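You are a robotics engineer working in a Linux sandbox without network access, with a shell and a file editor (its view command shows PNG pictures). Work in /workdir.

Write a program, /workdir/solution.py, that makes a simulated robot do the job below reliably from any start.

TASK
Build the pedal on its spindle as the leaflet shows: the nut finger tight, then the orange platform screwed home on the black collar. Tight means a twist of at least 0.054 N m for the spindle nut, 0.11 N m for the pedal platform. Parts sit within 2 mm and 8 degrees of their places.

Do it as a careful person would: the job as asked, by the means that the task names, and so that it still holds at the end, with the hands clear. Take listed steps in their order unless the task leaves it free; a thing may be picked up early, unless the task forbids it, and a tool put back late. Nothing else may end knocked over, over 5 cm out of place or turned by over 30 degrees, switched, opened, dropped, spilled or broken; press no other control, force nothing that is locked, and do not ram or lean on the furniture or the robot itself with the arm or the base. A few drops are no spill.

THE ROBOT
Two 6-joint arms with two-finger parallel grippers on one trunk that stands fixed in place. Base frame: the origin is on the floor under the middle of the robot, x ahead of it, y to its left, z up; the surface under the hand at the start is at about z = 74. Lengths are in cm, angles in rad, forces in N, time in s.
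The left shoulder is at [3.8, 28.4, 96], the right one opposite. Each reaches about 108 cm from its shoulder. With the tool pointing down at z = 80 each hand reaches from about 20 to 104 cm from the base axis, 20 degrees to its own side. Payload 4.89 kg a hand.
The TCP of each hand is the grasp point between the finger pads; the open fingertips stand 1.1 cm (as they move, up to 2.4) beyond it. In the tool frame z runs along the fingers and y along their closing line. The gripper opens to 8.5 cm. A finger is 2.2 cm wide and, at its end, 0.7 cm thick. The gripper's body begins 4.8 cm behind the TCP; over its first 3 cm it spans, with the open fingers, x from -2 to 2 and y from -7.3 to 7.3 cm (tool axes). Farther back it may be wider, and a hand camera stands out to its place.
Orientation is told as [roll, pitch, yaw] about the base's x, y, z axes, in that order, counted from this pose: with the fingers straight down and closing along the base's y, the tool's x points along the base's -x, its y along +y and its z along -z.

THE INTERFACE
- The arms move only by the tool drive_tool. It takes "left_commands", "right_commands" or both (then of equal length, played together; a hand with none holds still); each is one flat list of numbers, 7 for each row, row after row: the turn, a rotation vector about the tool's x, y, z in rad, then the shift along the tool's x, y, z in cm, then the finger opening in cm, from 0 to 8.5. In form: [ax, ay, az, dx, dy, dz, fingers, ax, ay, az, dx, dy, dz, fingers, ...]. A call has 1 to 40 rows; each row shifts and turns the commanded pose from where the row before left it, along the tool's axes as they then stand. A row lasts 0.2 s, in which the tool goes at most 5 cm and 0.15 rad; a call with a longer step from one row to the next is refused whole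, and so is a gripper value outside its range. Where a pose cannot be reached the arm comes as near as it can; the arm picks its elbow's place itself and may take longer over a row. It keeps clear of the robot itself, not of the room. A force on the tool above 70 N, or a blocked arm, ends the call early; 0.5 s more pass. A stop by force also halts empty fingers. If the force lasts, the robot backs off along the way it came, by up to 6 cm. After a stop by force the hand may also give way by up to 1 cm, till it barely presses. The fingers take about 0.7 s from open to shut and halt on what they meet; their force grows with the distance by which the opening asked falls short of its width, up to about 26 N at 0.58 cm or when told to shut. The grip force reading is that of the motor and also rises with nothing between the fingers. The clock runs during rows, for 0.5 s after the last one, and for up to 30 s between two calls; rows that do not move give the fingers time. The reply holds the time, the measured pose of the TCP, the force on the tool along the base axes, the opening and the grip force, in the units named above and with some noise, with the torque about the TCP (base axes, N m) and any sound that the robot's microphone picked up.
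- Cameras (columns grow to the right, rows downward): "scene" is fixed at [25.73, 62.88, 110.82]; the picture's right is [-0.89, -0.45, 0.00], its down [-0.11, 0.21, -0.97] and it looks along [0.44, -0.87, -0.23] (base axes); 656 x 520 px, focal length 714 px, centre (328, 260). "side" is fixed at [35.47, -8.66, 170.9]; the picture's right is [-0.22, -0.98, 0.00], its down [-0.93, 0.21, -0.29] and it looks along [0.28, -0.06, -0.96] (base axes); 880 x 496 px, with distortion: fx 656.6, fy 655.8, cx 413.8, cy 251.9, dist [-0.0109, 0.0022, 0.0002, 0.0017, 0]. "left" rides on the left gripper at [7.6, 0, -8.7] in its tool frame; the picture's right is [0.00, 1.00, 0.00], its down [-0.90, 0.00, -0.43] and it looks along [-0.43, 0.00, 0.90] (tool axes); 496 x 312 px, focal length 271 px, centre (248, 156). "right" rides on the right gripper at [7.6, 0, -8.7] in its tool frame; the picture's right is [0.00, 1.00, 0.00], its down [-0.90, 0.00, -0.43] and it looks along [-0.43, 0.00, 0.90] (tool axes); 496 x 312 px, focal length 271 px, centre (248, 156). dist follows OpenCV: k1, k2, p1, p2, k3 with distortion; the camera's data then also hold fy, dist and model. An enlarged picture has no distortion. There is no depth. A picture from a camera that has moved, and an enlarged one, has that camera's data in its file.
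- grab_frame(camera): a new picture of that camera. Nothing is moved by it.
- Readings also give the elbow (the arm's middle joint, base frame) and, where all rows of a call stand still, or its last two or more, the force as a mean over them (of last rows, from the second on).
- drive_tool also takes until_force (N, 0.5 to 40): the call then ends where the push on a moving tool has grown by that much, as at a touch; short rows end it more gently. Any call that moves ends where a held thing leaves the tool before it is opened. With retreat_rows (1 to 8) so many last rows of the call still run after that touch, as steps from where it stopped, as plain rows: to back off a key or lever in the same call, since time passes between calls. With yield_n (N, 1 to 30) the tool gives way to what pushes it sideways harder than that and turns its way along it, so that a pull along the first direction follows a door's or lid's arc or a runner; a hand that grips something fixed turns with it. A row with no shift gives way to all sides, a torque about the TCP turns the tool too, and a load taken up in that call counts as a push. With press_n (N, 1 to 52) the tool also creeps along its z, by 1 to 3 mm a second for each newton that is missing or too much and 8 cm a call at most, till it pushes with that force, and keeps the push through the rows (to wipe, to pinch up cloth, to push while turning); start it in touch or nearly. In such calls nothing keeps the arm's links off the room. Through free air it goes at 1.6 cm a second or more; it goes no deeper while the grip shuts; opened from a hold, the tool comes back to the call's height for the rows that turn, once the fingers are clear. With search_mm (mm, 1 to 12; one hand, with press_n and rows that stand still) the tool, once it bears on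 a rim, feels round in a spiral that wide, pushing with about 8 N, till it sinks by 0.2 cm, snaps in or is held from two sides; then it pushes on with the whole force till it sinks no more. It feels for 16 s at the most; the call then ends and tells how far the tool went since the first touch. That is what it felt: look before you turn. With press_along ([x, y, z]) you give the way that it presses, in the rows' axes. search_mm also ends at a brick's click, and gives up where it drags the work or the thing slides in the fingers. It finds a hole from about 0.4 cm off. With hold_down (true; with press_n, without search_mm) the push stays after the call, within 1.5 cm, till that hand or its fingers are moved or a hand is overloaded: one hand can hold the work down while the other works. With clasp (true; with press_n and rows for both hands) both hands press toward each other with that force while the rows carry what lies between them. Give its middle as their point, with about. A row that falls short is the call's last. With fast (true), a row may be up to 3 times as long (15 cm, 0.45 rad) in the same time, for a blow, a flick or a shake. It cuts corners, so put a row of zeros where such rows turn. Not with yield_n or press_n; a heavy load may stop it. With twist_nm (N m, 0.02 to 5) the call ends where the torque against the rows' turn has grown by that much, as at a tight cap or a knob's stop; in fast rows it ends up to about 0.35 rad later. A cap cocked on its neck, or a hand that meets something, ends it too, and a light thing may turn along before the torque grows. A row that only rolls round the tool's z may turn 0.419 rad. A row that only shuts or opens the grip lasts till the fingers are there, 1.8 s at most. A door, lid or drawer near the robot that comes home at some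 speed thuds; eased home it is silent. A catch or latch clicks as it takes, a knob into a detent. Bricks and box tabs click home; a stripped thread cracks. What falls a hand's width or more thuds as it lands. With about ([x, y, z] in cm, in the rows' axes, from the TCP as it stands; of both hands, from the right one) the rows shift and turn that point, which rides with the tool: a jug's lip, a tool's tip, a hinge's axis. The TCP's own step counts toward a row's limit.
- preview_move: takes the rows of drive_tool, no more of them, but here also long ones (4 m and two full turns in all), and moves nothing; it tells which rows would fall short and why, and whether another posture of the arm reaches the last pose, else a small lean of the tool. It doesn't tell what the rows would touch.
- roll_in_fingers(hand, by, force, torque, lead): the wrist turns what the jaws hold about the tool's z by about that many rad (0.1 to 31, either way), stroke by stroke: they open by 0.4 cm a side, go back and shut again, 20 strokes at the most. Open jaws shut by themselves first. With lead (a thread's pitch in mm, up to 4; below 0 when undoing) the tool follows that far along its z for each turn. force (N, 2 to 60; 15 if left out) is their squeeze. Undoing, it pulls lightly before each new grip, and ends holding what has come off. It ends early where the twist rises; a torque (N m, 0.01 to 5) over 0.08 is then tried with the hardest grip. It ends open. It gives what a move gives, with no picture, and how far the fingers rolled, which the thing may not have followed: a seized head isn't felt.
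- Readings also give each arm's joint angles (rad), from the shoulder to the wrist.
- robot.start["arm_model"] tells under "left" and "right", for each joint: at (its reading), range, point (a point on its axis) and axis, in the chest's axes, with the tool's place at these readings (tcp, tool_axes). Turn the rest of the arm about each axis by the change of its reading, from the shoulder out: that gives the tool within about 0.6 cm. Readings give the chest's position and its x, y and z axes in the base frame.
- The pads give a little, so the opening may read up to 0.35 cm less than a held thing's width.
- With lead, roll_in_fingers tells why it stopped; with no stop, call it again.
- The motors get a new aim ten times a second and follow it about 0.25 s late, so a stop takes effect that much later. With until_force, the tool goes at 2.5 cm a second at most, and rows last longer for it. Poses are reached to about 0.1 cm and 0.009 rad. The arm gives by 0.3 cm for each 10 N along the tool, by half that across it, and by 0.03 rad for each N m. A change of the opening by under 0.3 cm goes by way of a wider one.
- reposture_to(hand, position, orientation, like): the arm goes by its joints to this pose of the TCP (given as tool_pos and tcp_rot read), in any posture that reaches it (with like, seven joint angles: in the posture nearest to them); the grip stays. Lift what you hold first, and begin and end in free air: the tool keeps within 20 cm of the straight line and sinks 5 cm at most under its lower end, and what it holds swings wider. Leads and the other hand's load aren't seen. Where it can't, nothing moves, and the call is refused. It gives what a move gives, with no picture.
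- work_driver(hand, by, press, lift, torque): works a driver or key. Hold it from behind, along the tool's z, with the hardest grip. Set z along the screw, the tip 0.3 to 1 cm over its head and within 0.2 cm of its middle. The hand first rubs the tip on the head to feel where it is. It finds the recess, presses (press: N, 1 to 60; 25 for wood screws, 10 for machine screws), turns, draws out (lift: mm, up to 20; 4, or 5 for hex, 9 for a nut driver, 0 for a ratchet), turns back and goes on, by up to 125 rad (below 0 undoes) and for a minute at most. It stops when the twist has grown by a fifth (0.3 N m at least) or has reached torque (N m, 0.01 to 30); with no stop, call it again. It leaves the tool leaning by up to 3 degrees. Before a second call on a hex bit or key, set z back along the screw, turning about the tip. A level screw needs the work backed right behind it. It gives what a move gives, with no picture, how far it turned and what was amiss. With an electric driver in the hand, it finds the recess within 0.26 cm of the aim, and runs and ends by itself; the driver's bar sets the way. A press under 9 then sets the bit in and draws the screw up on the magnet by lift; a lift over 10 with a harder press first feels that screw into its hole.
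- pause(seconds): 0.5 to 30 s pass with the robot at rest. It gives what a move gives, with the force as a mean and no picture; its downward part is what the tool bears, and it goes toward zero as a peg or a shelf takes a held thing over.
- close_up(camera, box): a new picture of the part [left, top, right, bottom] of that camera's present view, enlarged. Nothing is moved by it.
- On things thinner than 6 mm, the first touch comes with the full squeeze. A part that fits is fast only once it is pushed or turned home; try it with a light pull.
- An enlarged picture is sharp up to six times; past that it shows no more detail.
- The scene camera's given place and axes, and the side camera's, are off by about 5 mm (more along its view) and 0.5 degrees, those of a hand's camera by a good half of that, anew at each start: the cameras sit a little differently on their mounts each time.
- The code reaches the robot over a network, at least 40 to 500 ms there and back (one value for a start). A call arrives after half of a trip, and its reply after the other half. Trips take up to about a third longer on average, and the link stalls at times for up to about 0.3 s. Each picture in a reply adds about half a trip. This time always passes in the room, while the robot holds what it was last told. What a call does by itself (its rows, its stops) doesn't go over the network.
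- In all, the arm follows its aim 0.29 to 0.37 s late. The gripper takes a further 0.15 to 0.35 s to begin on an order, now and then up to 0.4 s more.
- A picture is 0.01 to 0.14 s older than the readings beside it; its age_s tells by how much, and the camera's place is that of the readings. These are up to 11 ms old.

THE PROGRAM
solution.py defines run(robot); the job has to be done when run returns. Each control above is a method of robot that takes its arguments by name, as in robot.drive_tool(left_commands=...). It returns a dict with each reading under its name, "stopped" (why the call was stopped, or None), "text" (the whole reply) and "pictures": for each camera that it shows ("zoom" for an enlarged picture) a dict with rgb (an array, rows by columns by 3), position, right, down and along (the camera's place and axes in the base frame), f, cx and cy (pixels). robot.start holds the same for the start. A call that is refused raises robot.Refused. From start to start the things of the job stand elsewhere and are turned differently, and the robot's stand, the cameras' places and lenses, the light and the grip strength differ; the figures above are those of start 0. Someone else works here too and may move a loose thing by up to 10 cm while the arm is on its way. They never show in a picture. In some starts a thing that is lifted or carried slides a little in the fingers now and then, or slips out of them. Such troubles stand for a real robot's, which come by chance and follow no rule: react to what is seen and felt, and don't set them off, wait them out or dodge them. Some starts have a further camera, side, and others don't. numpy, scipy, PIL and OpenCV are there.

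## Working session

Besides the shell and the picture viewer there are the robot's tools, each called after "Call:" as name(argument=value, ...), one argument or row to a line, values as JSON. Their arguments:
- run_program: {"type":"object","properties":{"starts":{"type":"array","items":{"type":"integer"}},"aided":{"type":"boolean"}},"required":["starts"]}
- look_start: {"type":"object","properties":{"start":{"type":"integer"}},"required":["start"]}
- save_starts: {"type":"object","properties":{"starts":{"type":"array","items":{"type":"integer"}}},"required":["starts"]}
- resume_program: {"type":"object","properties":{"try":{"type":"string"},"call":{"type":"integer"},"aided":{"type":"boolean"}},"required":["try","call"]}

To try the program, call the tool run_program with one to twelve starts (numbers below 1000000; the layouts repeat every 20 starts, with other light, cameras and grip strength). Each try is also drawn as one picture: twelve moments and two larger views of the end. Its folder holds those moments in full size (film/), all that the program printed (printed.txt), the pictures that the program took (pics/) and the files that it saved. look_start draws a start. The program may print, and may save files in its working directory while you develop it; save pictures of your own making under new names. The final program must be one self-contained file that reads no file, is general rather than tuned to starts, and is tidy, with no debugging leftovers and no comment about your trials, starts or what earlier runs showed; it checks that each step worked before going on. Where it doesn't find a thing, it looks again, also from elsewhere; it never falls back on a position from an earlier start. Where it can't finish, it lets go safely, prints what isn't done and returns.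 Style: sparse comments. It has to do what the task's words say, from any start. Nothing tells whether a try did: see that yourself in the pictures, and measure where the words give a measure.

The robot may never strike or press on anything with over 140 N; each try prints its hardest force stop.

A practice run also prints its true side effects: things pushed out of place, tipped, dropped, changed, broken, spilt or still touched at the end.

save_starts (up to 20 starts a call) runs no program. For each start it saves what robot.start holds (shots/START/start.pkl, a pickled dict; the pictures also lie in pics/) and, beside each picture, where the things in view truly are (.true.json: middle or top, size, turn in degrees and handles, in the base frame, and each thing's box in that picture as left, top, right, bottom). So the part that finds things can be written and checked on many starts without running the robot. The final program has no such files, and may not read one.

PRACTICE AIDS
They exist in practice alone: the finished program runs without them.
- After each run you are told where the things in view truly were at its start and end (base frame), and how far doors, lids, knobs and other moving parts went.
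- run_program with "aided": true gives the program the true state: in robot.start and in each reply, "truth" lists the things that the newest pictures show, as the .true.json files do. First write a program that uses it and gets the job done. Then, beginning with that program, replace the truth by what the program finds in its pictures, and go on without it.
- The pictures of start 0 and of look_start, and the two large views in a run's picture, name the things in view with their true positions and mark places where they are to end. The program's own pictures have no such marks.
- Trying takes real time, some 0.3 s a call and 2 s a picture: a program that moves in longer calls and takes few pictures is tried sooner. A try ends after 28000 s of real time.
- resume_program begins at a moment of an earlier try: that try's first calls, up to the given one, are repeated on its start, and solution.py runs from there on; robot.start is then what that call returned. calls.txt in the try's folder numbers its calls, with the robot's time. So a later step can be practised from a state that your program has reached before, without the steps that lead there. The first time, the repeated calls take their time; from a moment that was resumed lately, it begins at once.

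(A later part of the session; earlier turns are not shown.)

View /workdir/view/a.png

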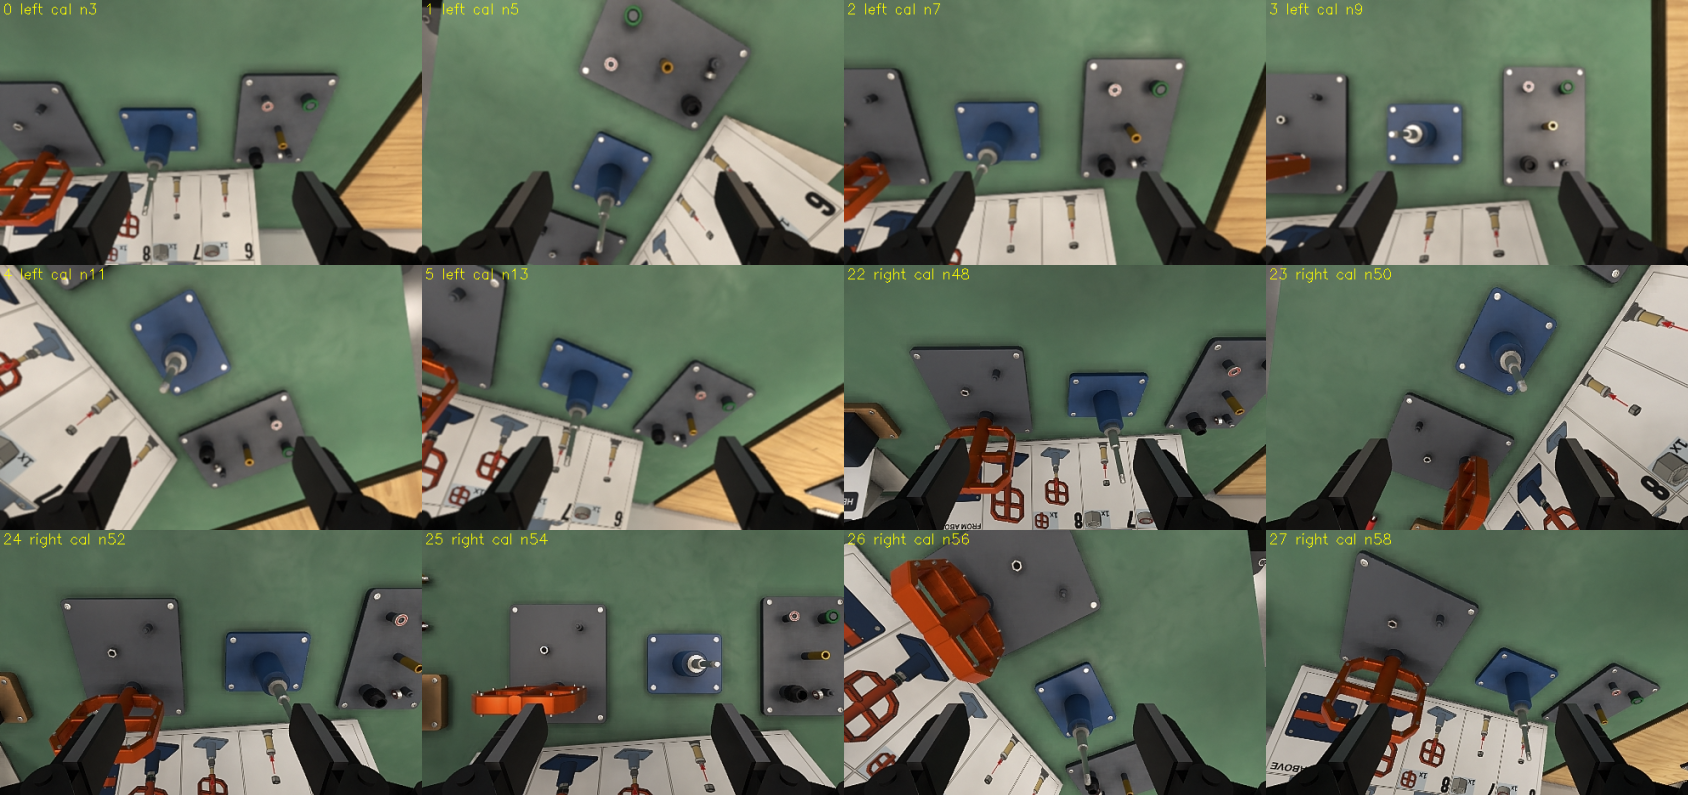

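```bash
cd /workdir; ls -la . src tools; cat src/10_base.py
```

```text
.:
total 88
drwxr-xr-x 10 agent agent  4096 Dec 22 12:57 .
drwxr-xr-x 22 root  root   4096 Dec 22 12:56 ..
drwxr-xr-x  2 agent agent  4096 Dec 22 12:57 __pycache__
-rw-r--r--  1 agent agent  4910 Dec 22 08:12 base.py
-rw-r--r--  1 agent agent   941 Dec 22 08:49 devlog.py
-rw-r--r--  1 agent agent   586 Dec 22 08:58 devutil.py
drwxr-xr-x  2 agent agent  4096 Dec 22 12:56 pics
-rw-r--r--  1 agent agent 24776 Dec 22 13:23 prog.py
drwxr-xr-x 18 agent agent  4096 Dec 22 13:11 runs
drwxr-xr-x 42 agent agent  4096 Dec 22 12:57 shots
-rw-r--r--  1 agent agent  1523 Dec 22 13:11 solution.py
drwxr-xr-x  2 agent agent  4096 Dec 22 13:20 src
drwxr-xr-x  3 agent agent  4096 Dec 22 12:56 start0
drwxr-xr-x  2 agent agent  4096 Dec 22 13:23 tools
drwxr-xr-x  2 agent agent  4096 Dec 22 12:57 view

src:
total 40
drwxr-xr-x  2 agent agent  4096 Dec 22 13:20 .
drwxr-xr-x 10 agent agent  4096 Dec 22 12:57 ..
-rw-r--r--  1 agent agent  6748 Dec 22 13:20 10_base.py
-rw-r--r--  1 agent agent  4221 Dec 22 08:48 20_plates.py
-rw-r--r--  1 agent agent  2495 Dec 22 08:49 30_survey.py
-rw-r--r--  1 agent agent 11316 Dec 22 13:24 40_parts.py

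tools:
total 40
drwxr-xr-x  2 agent agent 4096 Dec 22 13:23 .
drwxr-xr-x 10 agent agent 4096 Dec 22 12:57 ..
-rw-r--r--  1 agent agent 2505 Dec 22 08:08 ba0.py
-rwxr-xr-x  1 agent agent   46 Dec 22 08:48 build.sh
-rw-r--r--  1 agent agent  381 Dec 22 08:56 ld.py
-rw-r--r--  1 agent agent  765 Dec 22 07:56 mont.py
-rw-r--r--  1 agent agent  758 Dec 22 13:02 pics.py
-rw-r--r--  1 agent agent  996 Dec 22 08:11 rect.py
-rw-r--r--  1 agent agent  797 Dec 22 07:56 summ.py
-rw-r--r--  1 agent agent 1971 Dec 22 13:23 tune.py
"""Builds the pedal on its spindle. Lengths are in cm, angles in rad, forces in N."""
import itertools

import cv2
import numpy as np
from scipy.optimize import least_squares, minimize
from scipy.spatial.transform import Rotation

UP = np.array([0., 0., 1.])
DOWN = np.diag([-1., 1., -1.])
CAMERA_AT = np.array([7.63, 0., -8.68])
CAMERA_AXES = np.array([[0, 1, 0], [-.9026, 0, -.4304], [-.4304, 0, .9026]]).T
FOCAL, WIDTH, HEIGHT = 271., 496, 312
OPEN = 8.5


class GiveUp(Exception):
    """The job cannot be carried on."""


def rot(vector):
    return Rotation.from_rotvec(vector).as_matrix()


def pointing(yaw=0., pitch=0.):
    """Tool axes with the fingers down; a positive pitch raises the camera's side."""
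    return rot([0, 0, yaw]) @ rot([0, pitch, 0]) @ DOWN


def unit(vector):
    vector = np.asarray(vector, float)
    return vector / np.linalg.norm(vector, axis=-1, keepdims=True)


def heading(yaw):
    return np.array([np.cos(yaw), np.sin(yaw), 0.])


def at_height(point, z):
    return np.array([point[0], point[1], z], float)


def wrap(angle, period=2 * np.pi):
    return (angle + period / 2) % period - period / 2


def tip_reach(gap):
    """How far the fingertips stand beyond the TCP at this opening."""
    return float(np.interp(gap, [1.5, 2.5, 4, 6, 8.5], [2.41, 2.39, 2.24, 1.89, 1.07]))


class Arm:
    """One arm; keeps track of the commanded pose from which the rows count."""

    def __init__(self, robot, side, readings):
        self.robot, self.side, self.readings = robot, side, readings
        self.sign = 1 if side == 'left' else -1
        self.opening = min(OPEN, self.read('finger_gap'))
        self.aim, self.aim_axes = self.pose()
        self.mount, self.grey = np.zeros(7), np.zeros(3)
        self.bench = None

    def read(self, name):
        return self.readings[f'{self.side}_{name}']

    def pose(self):
        axes = Rotation.from_euler('xyz', self.read('tcp_rot')).as_matrix() @ DOWN
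        return np.array(self.read('tool_pos'), float), axes

    def note(self, reply):
        self.readings.update(reply)
        return reply['stopped']

    def drive(self, rows, **options):
        for first in range(0, len(rows), 40):
            flat = [float(x) for row in rows[first:first + 40] for x in row]
            stop = self.note(self.robot.drive_tool(**{f'{self.side}_commands': flat}, **options))
            if stop:
                return stop
        return None

    def rows_to(self, start, start_axes, goal, axes, step):
        turn = Rotation.from_matrix(start_axes.T @ axes).as_rotvec()
        shift = goal - start
        n = max(1, int(np.ceil(max(np.linalg.norm(shift) / step, np.linalg.norm(turn) / .14))))
        return [[*(turn / n), *(shift / n @ start_axes @ rot(turn * i / n)), self.opening] for i in range(n)]

    def follow(self, path, settle=True, **options):
        """Drives through (position, axes, step) waypoints; returns why it stopped, if it did."""
        rows, here, axes = [], self.aim, self.aim_axes
        for goal, goal_axes, step in path:
            goal = np.asarray(goal, float)
            goal_axes = axes if goal_axes is None else goal_axes
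            rows += self.rows_to(here, axes, goal, goal_axes, step)
            start, here, axes = here, goal, goal_axes
        stop = self.drive(rows + [[0] * 6 + [self.opening]] * settle, **options)
        self.aim, self.aim_axes = here, axes
        actual = self.pose()[0]
        if stop and "row's line" in stop and len(path) == 1:
            way = unit(here - start)
            self.aim = start + way * ((actual - start) @ way)
        elif stop or 'press_n' in options or 'yield_n' in options:
            self.aim, self.aim_axes = self.pose()
        return stop

    def move(self, goal, axes=None, step=4., **options):
        return self.follow([(goal, axes, step)], **options)

    def fingers(self, opening):
        self.opening = opening
        self.drive([[0] * 6 + [opening]])
        return self.read('finger_gap')

    def look(self, at=None, zoom=1.):
        if zoom == 1:
            return View(self, self.robot.grab_frame(camera=self.side)['pictures'][self.side])
        half = np.array([WIDTH, HEIGHT]) / zoom / 2
        middle = np.clip(View(self).project(at), half, [WIDTH, HEIGHT] - half)
        box = [int(round(x)) for x in (*(middle - half), *(middle + half))]
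        return View(self, self.robot.close_up(camera=self.side, box=box)['pictures']['zoom'])


class View:
    """A hand camera's picture with the pose that the hand had."""

    def __init__(self, arm, picture=None):
        picture = picture or dict(rgb=np.zeros((HEIGHT, WIDTH, 3)), f=FOCAL, cx=WIDTH / 2, cy=HEIGHT / 2)
        self.rgb = picture['rgb'].astype(np.float32)
        self.nominal_f, self.centre = picture['f'], np.array([picture['cx'], picture['cy']]) - .5
        self.tcp, self.tool = arm.pose()
        self.gap, self.grey = arm.read('finger_gap'), arm.grey
        self.set_mount(arm.mount)

    def set_mount(self, mount):
        self.origin = self.tcp + self.tool @ (CAMERA_AT + mount[3:6])
        self.axes = self.tool @ CAMERA_AXES @ rot(mount[:3])
        self.f = self.nominal_f * (1 + mount[6])

    def project(self, points):
        q = (np.asarray(points, float) - self.origin) @ self.axes
        return q[..., :2] / np.maximum(q[..., 2:], .1) * self.f + self.centre

    def on_level(self, pixels, z):
        pixels = (np.asarray(pixels, float) - self.centre) / self.f
        rays = np.concatenate([pixels, np.ones_like(pixels[..., :1])], -1) @ self.axes.T
        return self.origin + rays * (z - self.origin[2]) / rays[..., 2:]

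    def inside(self, pixels, margin=1):
        height, width = self.rgb.shape[:2]
        return np.all((pixels >= margin) & (pixels <= [width - 1 - margin, height - 1 - margin]), -1)

    def sample(self, pixels, image=None):
        image = self.rgb if image is None else image
        grid = np.asarray(pixels, np.float32).reshape(-1, pixels.shape[-2], 2)
        values = cv2.remap(image, grid, None, cv2.INTER_LINEAR, borderMode=cv2.BORDER_REPLICATE)
        return values.reshape(pixels.shape[:-1] + image.shape[2:])

    def tones(self):
        """Per pixel: log lightness, and red and blue against green, all counted from the trays' grey."""
        level = np.log(cv2.GaussianBlur(self.rgb, (0, 0), .7) + 4) - self.grey
        light, red, blue = level.mean(2), level[..., 0] - level[..., 1], level[..., 2] - level[..., 1]
        table = np.hypot(red + .25, blue + .25) < .1
        ground = (table | (np.hypot(red, blue) < .1)) & (abs(light) < .5)
        if ground.mean() > .2:
            light -= np.median((light - .17 * table)[ground])
        return np.dstack([light, red, blue]).astype(np.float32)
```

```bash
cd /workdir; cat src/20_plates.py src/30_survey.py
```

```text
SCREW_Z, SCREW_R = 74.85, .375
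PLATES = {'stand': (6.4, 8.4), 'small parts': (14.4, 9.4), 'large parts': (14.4, 11.4)}
CORNERS = np.array([[-1, -1], [1, -1], [1, 1], [-1, 1]]) / 2


def level_grid(x_range, y_range, z, cell):
    x, y = np.meshgrid(np.arange(*x_range, cell), np.arange(*y_range, cell), indexing='ij')
    return np.stack([x, y, np.full_like(x, z)], -1)


def ring_kernel(inner, outer, cell):
    n = int(outer / cell + 1)
    r = np.hypot(*np.mgrid[-n:n + 1, -n:n + 1]) * cell
    kernel = np.clip((outer - r) / cell + .5, 0, 1) * np.clip((r - inner) / cell + .5, 0, 1)
    return (kernel / kernel.sum()).astype(np.float32)


def peaks(score, floor, spacing, most):
    top = (score >= cv2.dilate(score, np.ones((spacing, spacing), np.uint8))) & (score > floor)
    found = np.argwhere(top)
    return found[np.argsort(-score[top])[:most]]


def find_screws(view):
    """Places of bright, screw-sized dots on an even, darker ground."""
    cell = .12
    grid = level_grid((30, 105), (-65, 65), SCREW_Z, cell)
    pixels = view.project(grid)
    level = view.sample(pixels, np.log(view.rgb.min(2) + 12))
    ring = ring_kernel(.62, .8, cell)
    ground = cv2.filter2D(level, -1, ring)
    spread = np.sqrt(np.maximum(cv2.filter2D(level ** 2, -1, ring) - ground ** 2, 0))
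    score = cv2.filter2D(level, -1, ring_kernel(-1, .36, cell)) - ground - 1.5 * spread
    score[~view.inside(pixels, 4)] = 0
    return grid[tuple(peaks(score, .1, 7, 120).T)]


def centre_screw(view, guess):
    """The pixel at the middle of the screw head near this place, or None if its rim is not whole."""
    angles = np.linspace(0, 2 * np.pi, 32, endpoint=False)
    spokes = np.stack([np.cos(angles), np.sin(angles), 0 * angles], -1)
    radii = np.linspace(.2, .66, 24)
    grey, middle = view.rgb.min(2), np.array(guess, float)
    for _ in range(4):
        pixels = view.project(middle + spokes[:, None] * radii[:, None])
        if not view.inside(pixels).all():
            return None
        fall = np.maximum(-np.diff(view.sample(pixels, grey), axis=1), 0) ** 3 + 1e-6
        rim = fall @ (radii[1:] + radii[:-1]) / 2 / fall.sum(1)
        shift = 2 * rim @ spokes / len(rim)
        middle += shift
    if np.std(rim - spokes @ shift) > .04 or abs(rim.mean() - SCREW_R) > .1:
        return None
    return view.project(middle)


class Plate:
    """A plate that is screwed to the table at its four corners."""

    def __init__(self, name, middle, yaw):
        self.name, self.middle, self.yaw = name, np.array(middle, float), yaw
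        self.pitch = np.array(PLATES[name])

    def place(self, xy):
        xy = np.asarray(xy, float)
        return self.middle + xy[..., :1] * heading(self.yaw) + xy[..., 1:] * heading(self.yaw + np.pi / 2)

    def screws(self):
        return self.place(CORNERS * self.pitch)

    def looks_right(self, view):
        along = np.linspace(.15, .85, 8)[:, None, None]
        pixels = view.project(self.screws() * along + np.roll(self.screws(), 1, 0) * (1 - along))
        seen = view.inside(pixels)
        if seen.mean() < .5:
            return False
        red, green, blue = np.log(view.sample(pixels)[seen] + 5).T
        if self.name == 'stand':
            return np.mean((blue - red > .3) & (blue > green)) > .55
        return np.mean((abs(blue - red) < .45) & (abs(2 * green - blue - red) < .25) & (green < 5)) > .55


def find_plates(view):
    """Every plate of which this view shows at least three screws, as (screws seen, plate)."""
    dots = find_screws(view)
    apart = np.linalg.norm(dots[:, None] - dots, axis=-1)
    found = []
    for name, (a, b) in PLATES.items():
        for corner, first in np.argwhere(abs(apart - a) < .35):
            fits = (abs(apart[corner] - b) < .35) & (abs(apart[first] - np.hypot(a, b)) < .4)
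            for second in np.flatnonzero(fits):
                side = dots[first] - dots[corner]
                plate = Plate(name, (dots[first] + dots[second]) / 2, wrap(np.arctan2(side[1], side[0]), np.pi))
                count = np.sum(np.linalg.norm(plate.screws()[:, None] - dots, axis=-1).min(1) < .45)
                if plate.looks_right(view):
                    found.append((count, plate))
    return found


def viewpoint(point, axes, distance):
    """Where the TCP has to be for the camera to look straight at this point."""
    return np.asarray(point, float) - axes @ (CAMERA_AXES[:, 2] * distance + CAMERA_AT)


def best_plate(sightings, name, near=None):
    """The plate of this name that was seen most often and most fully."""
    named = [(n, p) for n, p in sightings if p.name == name]
    if near is not None:
        named = [(n, p) for n, p in named if np.linalg.norm(p.middle - near) < 30]

    def votes(plate):
        return sum(n - 2.5 for n, p in named if np.linalg.norm(p.middle - plate.middle) < 1.2)
    return max((p for _, p in named), key=votes, default=None)


def calibrate(arm, views, plates):
    """Fits the camera's mount and the plates' places to the screws in these views."""
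    def unpack(x):
        for view in views:
            view.set_mount(x[:7])
        for i, plate in enumerate(plates):
            plate.middle, plate.yaw = np.array([x[8 + 3 * i], x[9 + 3 * i], x[7]]), x[10 + 3 * i]
        return np.concatenate([plate.screws() for plate in plates])

    def misfit(x):
        screws = unpack(x)
        errors = [(view.project(screws[k]) - pixel) * FOCAL / view.f for view, k, pixel in marks]
        return np.r_[np.ravel(errors), .1 * (x - first) / slack]

    first = np.r_[np.zeros(7), SCREW_Z, np.ravel([[*p.middle[:2], p.yaw] for p in plates])]
    slack = np.r_[[.02] * 3, [.5] * 3, .01, .3, [2., 2., .1] * len(plates)]
    x, dots = first, [find_screws(view) for view in views]
    for reach in (1., .3):
        screws, marks = unpack(x), []
        for view, seen in zip(views, dots):
            for k, screw in enumerate(screws):
                if reach > .5 and len(seen):
                    screw = min(seen, key=lambda dot: np.linalg.norm(dot - screws[k]))
                pixel = centre_screw(view, screw) if np.linalg.norm(screw - screws[k]) < reach else None
                if pixel is not None:
                    marks.append((view, k, pixel))
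        if len(marks) < 15:
            return False
        fit = least_squares(misfit, x, loss='cauchy', f_scale=.3, x_scale=slack) if reach < .5 else \
            least_squares(misfit, x, loss='soft_l1', f_scale=.3, x_scale=slack)
        x = fit.x
    unpack(x)
    arm.mount = x[:7]
    error = np.median(abs(fit.fun[:2 * len(marks)]))
    print('cal', arm.side, len(marks), round(error, 3), x.round(4).tolist())
    return error < .35 and sum(k < 4 for _, k, _ in marks) >= 8
```

```bash
cd /workdir; cat src/40_parts.py; cat devlog.py devutil.py tools/build.sh tools/ld.py tools/pics.py
```

```text
def ramp(value, start, full):
    return np.clip((value - start) / (full - start), 0, 1)


def circle(radius, height):
    angles = np.linspace(0, 2 * np.pi, int(radius * 40) + 6, endpoint=False)
    spokes = np.stack([np.cos(angles), np.sin(angles), 0 * angles], -1)
    return radius * spokes + height * UP, np.cross(UP, spokes) * radius * angles[1]


def line(start, end, spacing=.13):
    start, end = np.asarray(start, float), np.asarray(end, float)
    n = max(2, int(np.linalg.norm(end - start) / spacing))
    return start + (np.arange(n)[:, None] + .5) / n * (end - start), np.tile((end - start) / n, (n, 1))


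def join(curves):
    return tuple(np.concatenate(column) for column in zip(*curves))


class Kind:
    """A sort of turned part: cylinders (radius, from, to) along its axis, and circles on its two end faces."""
    grain, flats = 1., 0
    sight = np.array([.06, .12, .2, .35, .55, .8, 1.1, 1.5])

    def __init__(self, name, half, cylinders, circles, colour):
        self.name, self.half, self.cylinders, self.colour = name, half, cylinders, colour
        self.radius, self.reversible = cylinders[0][0], len(cylinders) == 1
        self.rims = join([circle(r, end * half) for r in circles for end in (-1, 1)] + self.curves())

    def curves(self):
        return [circle(r, h) for r, *ends in self.cylinders for h in ends]

    def flanks(self, across):
        return [(r * across, low, high) for r, low, high in self.cylinders]

    def solid(self, points):
        out, along = np.hypot(points[..., 0], points[..., 1]), points[..., 2]
        within = [(out < r - .01) & (along > low + .005) & (along < high - .005) for r, low, high in self.cylinders]
        return np.any(within, 0)

    def stances(self):
        """The ways in which such a part may rest."""
        whole = np.linspace(0, 2 * np.pi, 24, endpoint=False)
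        found = [rot(UP * yaw) for yaw in (whole[:12] / 3 if self.flats else [0])]
        found += [rot(UP * yaw) @ rot([0, np.pi / 2, 0]) for yaw in whole[:12 if self.reversible else 24]]
        for tilt in (.5, 1.) if self.reversible else (.5, 1., 2.1, 2.6):
            found += [rot(UP * yaw) @ rot([0, tilt, 0]) for yaw in whole[::2]]
        return found + ([] if self.reversible else [rot([0, np.pi, 0])])

    def outline(self, eye):
        """The edges seen from this point in the part's axes, as points and short tangents."""
        flanks = self.flanks(unit(np.cross(UP, eye) + 1e-9))
        points, tangents = join([self.rims] + [line(s * out + low * UP, s * out + high * UP, .13 * self.grain)
                                               for out, low, high in flanks for s in (-1, 1)])
        seen = ~self.solid(points + unit(eye - points) * self.sight[:, None, None]).any(0)
        return points[seen], tangents[seen]


class Hexagon(Kind):
    """A nut; its x axis is square to a pair of flats."""
    flats = 6

    def corners(self):
        return [heading((k + .5) * np.pi / 3) * self.radius / np.cos(np.pi / 6) for k in range(6)]

    def curves(self):
        corners = self.corners()
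        return [line(corners[k] + h * UP, corners[k - 1] + h * UP) for k in range(6) for h in self.cylinders[0][1:]]

    def flanks(self, across):
        return [(max(self.corners(), key=lambda corner: corner @ across), *self.cylinders[0][1:])]


class Frame(Kind):
    """The platform: an eight-sided frame with a cross bar round a hub; its x axis is square to the frame."""
    grain, flats = 2.5, 2
    sight = np.r_[.08, np.arange(.2, 3, .25), np.arange(3, 9, .4)]
    thickness, outer = .8, [(.9, 5.05), (3.3, 5.05), (4.72, 3.63), (4.72, -2.33), (3.3, -3.75), (.9, -3.75)]
    windows = ([(.9, 4.5), (3.07, 4.5), (4.17, 3.4), (4.17, .95), (.9, .95)],
               [(.9, .35), (4.17, .35), (4.17, -2.1), (3.07, -3.2), (.9, -3.2)])

    def curves(self):
        curves = [circle(self.radius, -self.half)]
        for side, face in itertools.product((-1, 1), (-self.thickness, self.thickness)):
            for chain in (self.outer, *self.windows):
                corners = [(face, side * y, z) for y, z in chain]
                curves += [line(a, b, .3) for a, b in zip(corners, corners[1:])]
            curves += [line((face, side * y, z), (0, side * y, z), .3) for y, z in self.outer[1:-1]]
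        return curves

    def solid(self, points):
        y, z = abs(points[..., 1]), abs(points[..., 2] - .65)
        depth = np.minimum(np.minimum(4.72 - y, 4.4 - z), (7.7 - y - z) / np.sqrt(2))
        bars = (depth > .01) & ((depth < .54) | (z < .29))
        return super().solid(points) | bars & (abs(points[..., 0]) < self.thickness - .01)

    def stances(self):
        whole = np.linspace(0, 2 * np.pi, 60, endpoint=False)
        return [rot(UP * yaw) for yaw in whole[:30]] + [rot(UP * yaw) @ rot([0, np.pi / 2, 0]) for yaw in whole]


def green(light, red, blue):
    return ramp(red, -.4, -.55) * ramp(blue, -.3, -.42)


def black(light, red, blue):
    return ramp(light, -.65, -1.) * ramp(np.hypot(red, blue), .4, .25)


def brass(light, red, blue):
    return ramp(blue, -.45, -.65) * ramp(abs(red - .33), .32, .2)


def steel(light, red, blue):
    return ramp(light, .22, .45) * ramp(red, -.15, -.08) * ramp(blue, -.35, -.25)


def steel_and_red(light, red, blue):
    return np.maximum(steel(light, red, blue), ramp(red, .2, .35) * ramp(blue, -.4, -.28))


def orange(light, red, blue):
    return ramp(red, .55, .7) * ramp(blue, -.2, -.35)


SEAL = Kind('seal', .2, [(.89, -.1, .1)], [.54, .81], green)
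COLLAR = Kind('collar', .9, [(1.08, -.9, .1), (.75, .1, .9)], [.58], black)
BEARING = Kind('bearing', .25, [(.645, -.22, .22)], [.31, .42, .54], steel_and_red)
SLEEVE = Kind('sleeve', 1.1, [(.505, -1.09, 1.09)], [.32], brass)
NUT = Hexagon('nut', .35, [(.495, -.31, .31)], [.31], steel)
PLATFORM = Frame('platform', 5.05, [(.9, -5.05, .5), (.82, .5, 5.05)], [], orange)
KINDS = (SEAL, COLLAR, BEARING, SLEEVE, NUT, PLATFORM)


class Part:
    """A part in a pose; the last column of axes is the axis of its bore."""

    def __init__(self, kind, middle, axes):
        self.kind, self.middle, self.axes = kind, np.asarray(middle, float), axes
        if kind.reversible and axes[2, 2] < 0:
            self.axes = axes @ rot([np.pi, 0, 0])
        self.evidence = self.match = 0.

    @property
    def tilt(self):
        return np.arccos(np.clip(self.axes[2, 2], -1, 1))

    def points(self):
        return self.middle + self.kind.rims[0] @ self.axes.T

    def moved(self, shift, turn=(0, 0, 0)):
        return Part(self.kind, self.middle + shift, rot(turn) @ self.axes)


class Edges:
    """The strength and direction of a view's edges, blurred by so many cm at this point."""

    def __init__(self, view, point, blur):
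        self.view = view
        self.scale = view.f / np.linalg.norm(point - view.origin)
        sigma = max(.6, blur * self.scale)
        level = np.log(cv2.GaussianBlur(view.rgb, (0, 0), sigma) + 10)
        gy, gx = np.gradient(level, axis=(0, 1))
        xx, yy, xy = (gx * gx).mean(2), (gy * gy).mean(2), (gx * gy).mean(2)
        size = np.sqrt(xx + yy) + 1e-6
        self.field = np.dstack([yy - xx, -2 * xy]) / (size * (size + .08 / np.hypot(sigma, 1)))[..., None]
        self.field = self.field.astype(np.float32)

    def expect(self, part):
        """The part's visible edge points in its own axes, their doubled directions, and their whole length."""
        points, tangents = part.kind.outline((self.view.origin - part.middle) @ part.axes)
        start = self.view.project(part.middle + points @ part.axes.T)
        step = (self.view.project(part.middle + (points + tangents) @ part.axes.T) - start) @ [1, 1j] / self.scale
        step *= self.view.inside(start)
        doubled = step ** 2 / (abs(step) + 1e-9)
        return points, np.stack([doubled.real, doubled.imag], -1), abs(step).sum()

    def support(self, points, doubled):
        return np.einsum('...nk,nk->...', self.view.sample(self.view.project(points), self.field), doubled)


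def best_shift(part, edges, shifts):
    """The part moved by whichever of these shifts fits best."""
    total = length = 0
    for edge in edges:
        points, doubled, size = edge.expect(part)
        total += edge.support(part.middle + points @ part.axes.T + shifts[:, None], doubled)
        length += size
    best = part.moved(shifts[np.argmax(total)])
    best.evidence, best.match = (total.max() - .2 * length) / len(edges), total.max() / max(length, 1e-6)
    return best


def refine(part, edges, freedoms, step=.06):
    """Fits the part to the edges; freedoms are rows of shift and turn along which it may move."""
    freedoms = np.array(freedoms, float)
    for size in (step, step / 2):
        expected = [edge.expect(part) for edge in edges]

        def cost(x):
            change = x @ freedoms
            axes = rot(change[3:]) @ part.axes
            return -sum(edge.support(part.middle + change[:3] + points @ axes.T, doubled)
                        for edge, (points, doubled, _) in zip(edges, expected))
        simplex = np.vstack([np.zeros(len(freedoms)), size * np.eye(len(freedoms))])
        fit = minimize(cost, simplex[0], method='Nelder-Mead',
                       options=dict(initial_simplex=simplex, xatol=.004, fatol=.01, maxfev=250))
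        part = part.moved(*np.split(fit.x @ freedoms, 2))
    return best_shift(part, edges, np.zeros((1, 3)))


def all_freedoms(part, tilting=True):
    turns = list(part.axes.T[:2] if tilting else []) + ([part.axes[:, 2]] if part.kind.flats else [])
    lever = max(part.kind.radius, part.kind.half)
    return [[*shift, 0, 0, 0] for shift in np.eye(3)] + [[0, 0, 0, *turn / lever] for turn in turns]


def fit_part(kind, spot, views, bench):
    """The pose of a part of this kind that best explains the views, near the first view's ray to this spot."""
    edges = [Edges(view, spot, .05 * kind.grain) for view in views]
    reach = .4 + .35 * max(kind.radius, kind.half)
    shifts = level_grid((-reach, reach), (-reach, reach), 0, .09 * kind.grain).reshape(-1, 3)
    pixel, guesses = views[0].project(spot), []
    for axes in kind.stances():
        rise = -(kind.rims[0] @ axes[2]).min()
        for floor in bench.floors_near(spot, abs(axes[2, 2]) > .99):
            guesses.append(best_shift(Part(kind, views[0].on_level(pixel, floor + rise), axes), edges, shifts))
    guesses.sort(key=lambda part: -part.evidence)
    edges = [Edges(view, spot, .025 * kind.grain) for view in views]
    part = max((refine(guess, edges, all_freedoms(guess), .06 * kind.grain) for guess in guesses[:3]),
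               key=lambda p: p.evidence)
    if part.tilt < .14 / kind.grain:
        level = rot(UP * np.arctan2(part.axes[1, 0], part.axes[0, 0]))
        part = refine(Part(kind, part.middle, level), edges, all_freedoms(part, tilting=False), .03)
    return part


def colour_share(part, views):
    """How much of the part's outline is filled with its colour, in the middling view."""
    shares = []
    for view in views:
        mask = np.zeros(view.rgb.shape[:2], np.uint8)
        cv2.fillConvexPoly(mask, cv2.convexHull(view.project(part.points()).round().astype(np.int32)), 1)
        if mask.any():
            shares.append(part.kind.colour(*view.tones()[mask > 0].T).mean())
    return np.median(shares) if shares else 0.


import pickle,numpy as np
class Spy:
    """Passes calls on and logs pictures with the last readings."""
    def __init__(s,robot):
        s._r=robot; s.start=robot.start; s.Refused=robot.Refused; s.log=[]; s.last={k:v for k,v in robot.start.items() if k not in('pictures','arm_model','truth','text')}
        s.truth=robot.start.get('truth'); s.tag=''; s.n=0
    def __getattr__(s,name):
        f=getattr(s._r,name)
        def call(**k):
            r=f(**k); s.n+=1
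            s.last.update({a:b for a,b in r.items() if a not in('pictures','arm_model','truth','text')})
            if r.get('truth') is not None: s.truth=r['truth']
            for c,p in (r.get('pictures') or {}).items():
                s.log.append(dict(p,cam=k.get('camera'),read=dict(s.last),truth=r.get('truth'),tag=s.tag,n=s.n))
            return r
        return call
    def save(s,**extra):
        pickle.dump(dict(log=s.log,**extra),open('log.pkl','wb'))
import numpy as np
def show(a,tag,stop=None):
    r=a.readings; h=a.side
    extra=[l for l in r['text'].split('\n') if not l.startswith(('left','right','chest','clock','stopped'))]
    print(f"{tag:9s}{h[0]} t{r['clock']:.0f} at",r[h+'_tool_pos'],(a.pose()[0]-a.aim).round(2),'rpy',r[h+'_tcp_rot'],'F',r[h+'_contact_force'],'T',r[h+'_wrist_torque'],'gap',r[h+'_finger_gap'],r[h+'_grip_force'],(r['stopped'] or '')[:200],extra or '')
def rpy(R):
    from scipy.spatial.transform import Rotation
    return [float(x) for x in Rotation.from_matrix(R@np.diag([-1.,1,-1])).as_euler('xyz')]
#!/bin/sh
cd /workdir; cat src/*.py > prog.py
import sys,pickle; sys.path.insert(0,'/workdir')
import numpy as np, cv2
import prog
from prog import *
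def load(run):
    return pickle.load(open(f'/workdir/runs/{run}/log.pkl','rb'))
def mkview(p,mount=None):
    a=Arm(None,p['cam'],p['read'])
    if mount is not None: a.mount=mount
    v=View(a,p); v.tag=p['tag']; v.truth=p['truth']; v.side=p['cam']; v.n=p.get('n'); return v
# usage: pics.py run out cols scale [tagfilter|a:b]
import sys; sys.path.insert(0,'/workdir/tools')
import pickle,cv2
from mont import mont
D=pickle.load(open(f'/workdir/runs/{sys.argv[1]}/log.pkl','rb'))['log']
sel=sys.argv[5] if len(sys.argv)>5 else ''
I=list(enumerate(D))
if ':' in sel: a,b=sel.split(':'); I=I[int(a or 0):int(b) if b else None]
elif sel: I=[(i,p) for i,p in I if any(w in p['tag'] for w in sel.split(','))]
ims=[]
for i,p in I:
    im=p['rgb'][:,:,::-1].copy()
    if im.shape[1]!=496: im=cv2.resize(im,None,fx=312/im.shape[0],fy=312/im.shape[0],interpolation=cv2.INTER_AREA)
    cv2.putText(im,f"{i} {p['cam']} {p['tag']} n{p['n']}",(3,16),0,.55,(0,255,255),1); ims.append(im)
mont(ims,sys.argv[2],int(sys.argv[3]),float(sys.argv[4]))
```

```bash
cd /workdir; cat solution.py; cat tools/summ.py tools/mont.py; ls runs runs/012_start11 shots/0 shots/0/pics; cat shots/0/pics/*left.true.json | head -c 3500
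```

```text
import sys; sys.path.insert(0,'/workdir')
from prog import *
from devlog import Spy
from devutil import *
def run(robot):
    robot=Spy(robot); rd={k:v for k,v in robot.start.items()}
    L,A=Arm(robot,'left',rd),Arm(robot,'right',rd); A.opening=0; L.opening=0
    def scene(names=('platform','collar','nut')):
        r=robot.close_up(camera='left',box=[124,78,372,234]); return [(t['name'][-4:],t['centre'][2],t['yaw']) for t in r['truth'] if any(n in t['name'] for n in names)]
    def roll(by,sink,step=.4,**k):
        n=int(np.ceil(abs(by)/step)); rows=[[0,0,by/n,0,0,sink/n,A.opening]]*n
        return A.drive(rows,**k)
    def tq(n=3):
        v=[]
        for i in range(n):
            A.note(robot.pause(seconds=.5)); v.append([rd['right_wrist_torque'][2],rd['left_wrist_torque'][2]])
        return np.round(np.mean(v,0),3)
    show(A,'start'); print(tq(),scene())
    roll(2.6,.04); print(rd['right_tcp_rot'],tq(),scene())
    st=roll(.7,0,.04,twist_nm=.06); print(st,rd['right_tcp_rot'],tq(),scene())
    for i in range(14):
        roll(.03 if i<10 else .1,0); t0=(rd['right_wrist_torque'][2],rd['left_wrist_torque'][2]); print(rd['right_tcp_rot'][2],t0,tq(),rd['left_finger_gap'],scene(),[l for l in rd['text'].split('\n') if 'sound' in l])
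    A.fingers(3); print(tq(),scene()); A.fingers(0); print(tq(),scene())
    for i in range(14):
        roll(-.03,0); t0=(rd['right_wrist_torque'][2],rd['left_wrist_torque'][2]); print(rd['right_tcp_rot'][2],t0,tq(),rd['left_finger_gap'],scene())
    robot.save()
import json,glob,pickle,sys
for s in sorted([int(d.split('/')[1]) for d in glob.glob('shots/*')]):
    st=pickle.load(open(f'shots/{s}/start.pkl','rb'))
    th={}
    for f in glob.glob(f'shots/{s}/pics/*.true.json'):
        for t in json.load(open(f))['things']:
            th[(t['name'],tuple(t['centre']))]=t
    print('==',s,list(st['pictures']),st['left_tool_pos'],st['right_tool_pos'],st['chest position'],'scene',st['pictures']['scene']['position'], 'side',st['pictures'].get('side',{}).get('position'))
    out=[]
    for k in sorted(th):
        t=th[k]
        if any(w in t['name'] for w in ['spindle','collar','pedal','sleeve']):
            out.append(f"{t['name'].split()[-1]} {t['centre']} y{t['yaw']:.0f} t{t['tilt']} {t['size'] if s<3 else ''}")
    print('   ','; '.join(out))
import sys, cv2, numpy as np
def mont(files, out, cols=3, scale=1.0):
    ims=[cv2.imread(f) if isinstance(f,str) else f for f in files]
    ims=[cv2.resize(i,None,fx=scale,fy=scale,interpolation=cv2.INTER_AREA if scale<1 else cv2.INTER_CUBIC) for i in ims]
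    h=max(i.shape[0] for i in ims); w=max(i.shape[1] for i in ims)
    rows=(len(ims)+cols-1)//cols
    M=np.zeros((rows*h,cols*w,3),np.uint8)
    for k,i in enumerate(ims):
        r,c=divmod(k,cols); M[r*h:r*h+i.shape[0],c*w:c*w+i.shape[1]]=i
        if isinstance(files[k],str):
            cv2.putText(M,'/'.join(files[k].split('/')[-3::2])[-28:],(c*w+3,r*h+12),0,0.42,(0,255,255),1)
    cv2.imwrite(out,M)
if __name__=='__main__':
    mont(sys.argv[4:],sys.argv[1],int(sys.argv[2]),float(sys.argv[3]))
runs:
002_start0
004_start0
005_start0
006_start0
007_start0
008_start0
009_start0
010_start0
011_start0
012_start11
012_start14
012_start15
012_start18
013_start0
014_start0
015_start0

runs/012_start11:
calls.txt
film.png
log.pkl
printed.txt
solution.py

shots/0:
pics
start.pkl

shots/0/pics:
000_left.json
000_left.png
000_left.true.json
000_right.json
000_right.png
000_right.true.json
000_scene.json
000_scene.png
000_scene.true.json
000_side.json
000_side.png
000_side.true.json
{"time_s": 0.0, "things": [{"name": "spindle seal", "centre": [63.2, 6.5, 76.2], "size": [1.8, 1.8, 0.4], "yaw": -90.0, "tilt": 0, "foot_top_z": [76.0, 76.4], "box": [158, 140, 169, 151]}, {"name": "lock collar", "centre": [72.9, 1.5, 76.9], "size": [2.2, 2.2, 1.8], "yaw": -95.0, "tilt": 0, "foot_top_z": [76.0, 77.8], "box": [138, 188, 150, 196]}, {"name": "pedal bearing", "centre": [66.9, 1.0, 75.0], "size": [1.3, 1.3, 0.5], "yaw": -82.0, "tilt": 0, "foot_top_z": [74.8, 75.3], "box": [134, 158, 142, 165]}, {"name": "pedal bearing", "centre": [73.0, 5.2, 75.0], "size": [1.3, 1.3, 0.5], "yaw": -80.0, "tilt": 0, "foot_top_z": [74.8, 75.3], "box": [161, 187, 169, 194]}, {"name": "bearing sleeve", "centre": [68.2, 4.0, 77.1], "size": [1.0, 1.0, 2.2], "yaw": -90.0, "tilt": 0, "foot_top_z": [76.0, 78.2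], "box": [147, 168, 157, 179]}, {"name": "spindle nut", "centre": [64.7, -29.0, 75.1], "size": [1.0, 1.2, 0.7], "yaw": -90.0, "tilt": 0, "foot_top_z": [74.8, 75.5]}, {"name": "pedal platform", "centre": [72.7, -29.0, 81.0], "size": [9.5, 2.0, 10.1], "yaw": -90.0, "tilt": 0, "foot_top_z": [76.0, 86.1]}, {"name": "yellow plug", "centre": [57.7, -48.6, 74.6], "size": [1.3, 1.3, 4.6], "yaw": 0.0, "tilt": 90, "foot_top_z": [73.9, 75.4]}, {"name": "red plug", "centre": [64.1, -48.6, 74.6], "size": [1.3, 1.3, 4.6], "yaw": 0.0, "tilt": 90, "foot_top_z": [73.9, 75.4]}, {"name": "white plug", "centre": [60.9, -55.0, 74.6], "size": [1.3, 1.3, 4.6], "yaw": 0.0, "tilt": 90, "foot_top_z": [73.9, 75.4]}, {"name": "blue plug", "centre": [67.3, -55.0, 74.6], "size": [1.3, 1.3, 4.6], "yaw": 0.0, "tilt": 90, "foot_top_z": [73.9, 75.4]}]}
```

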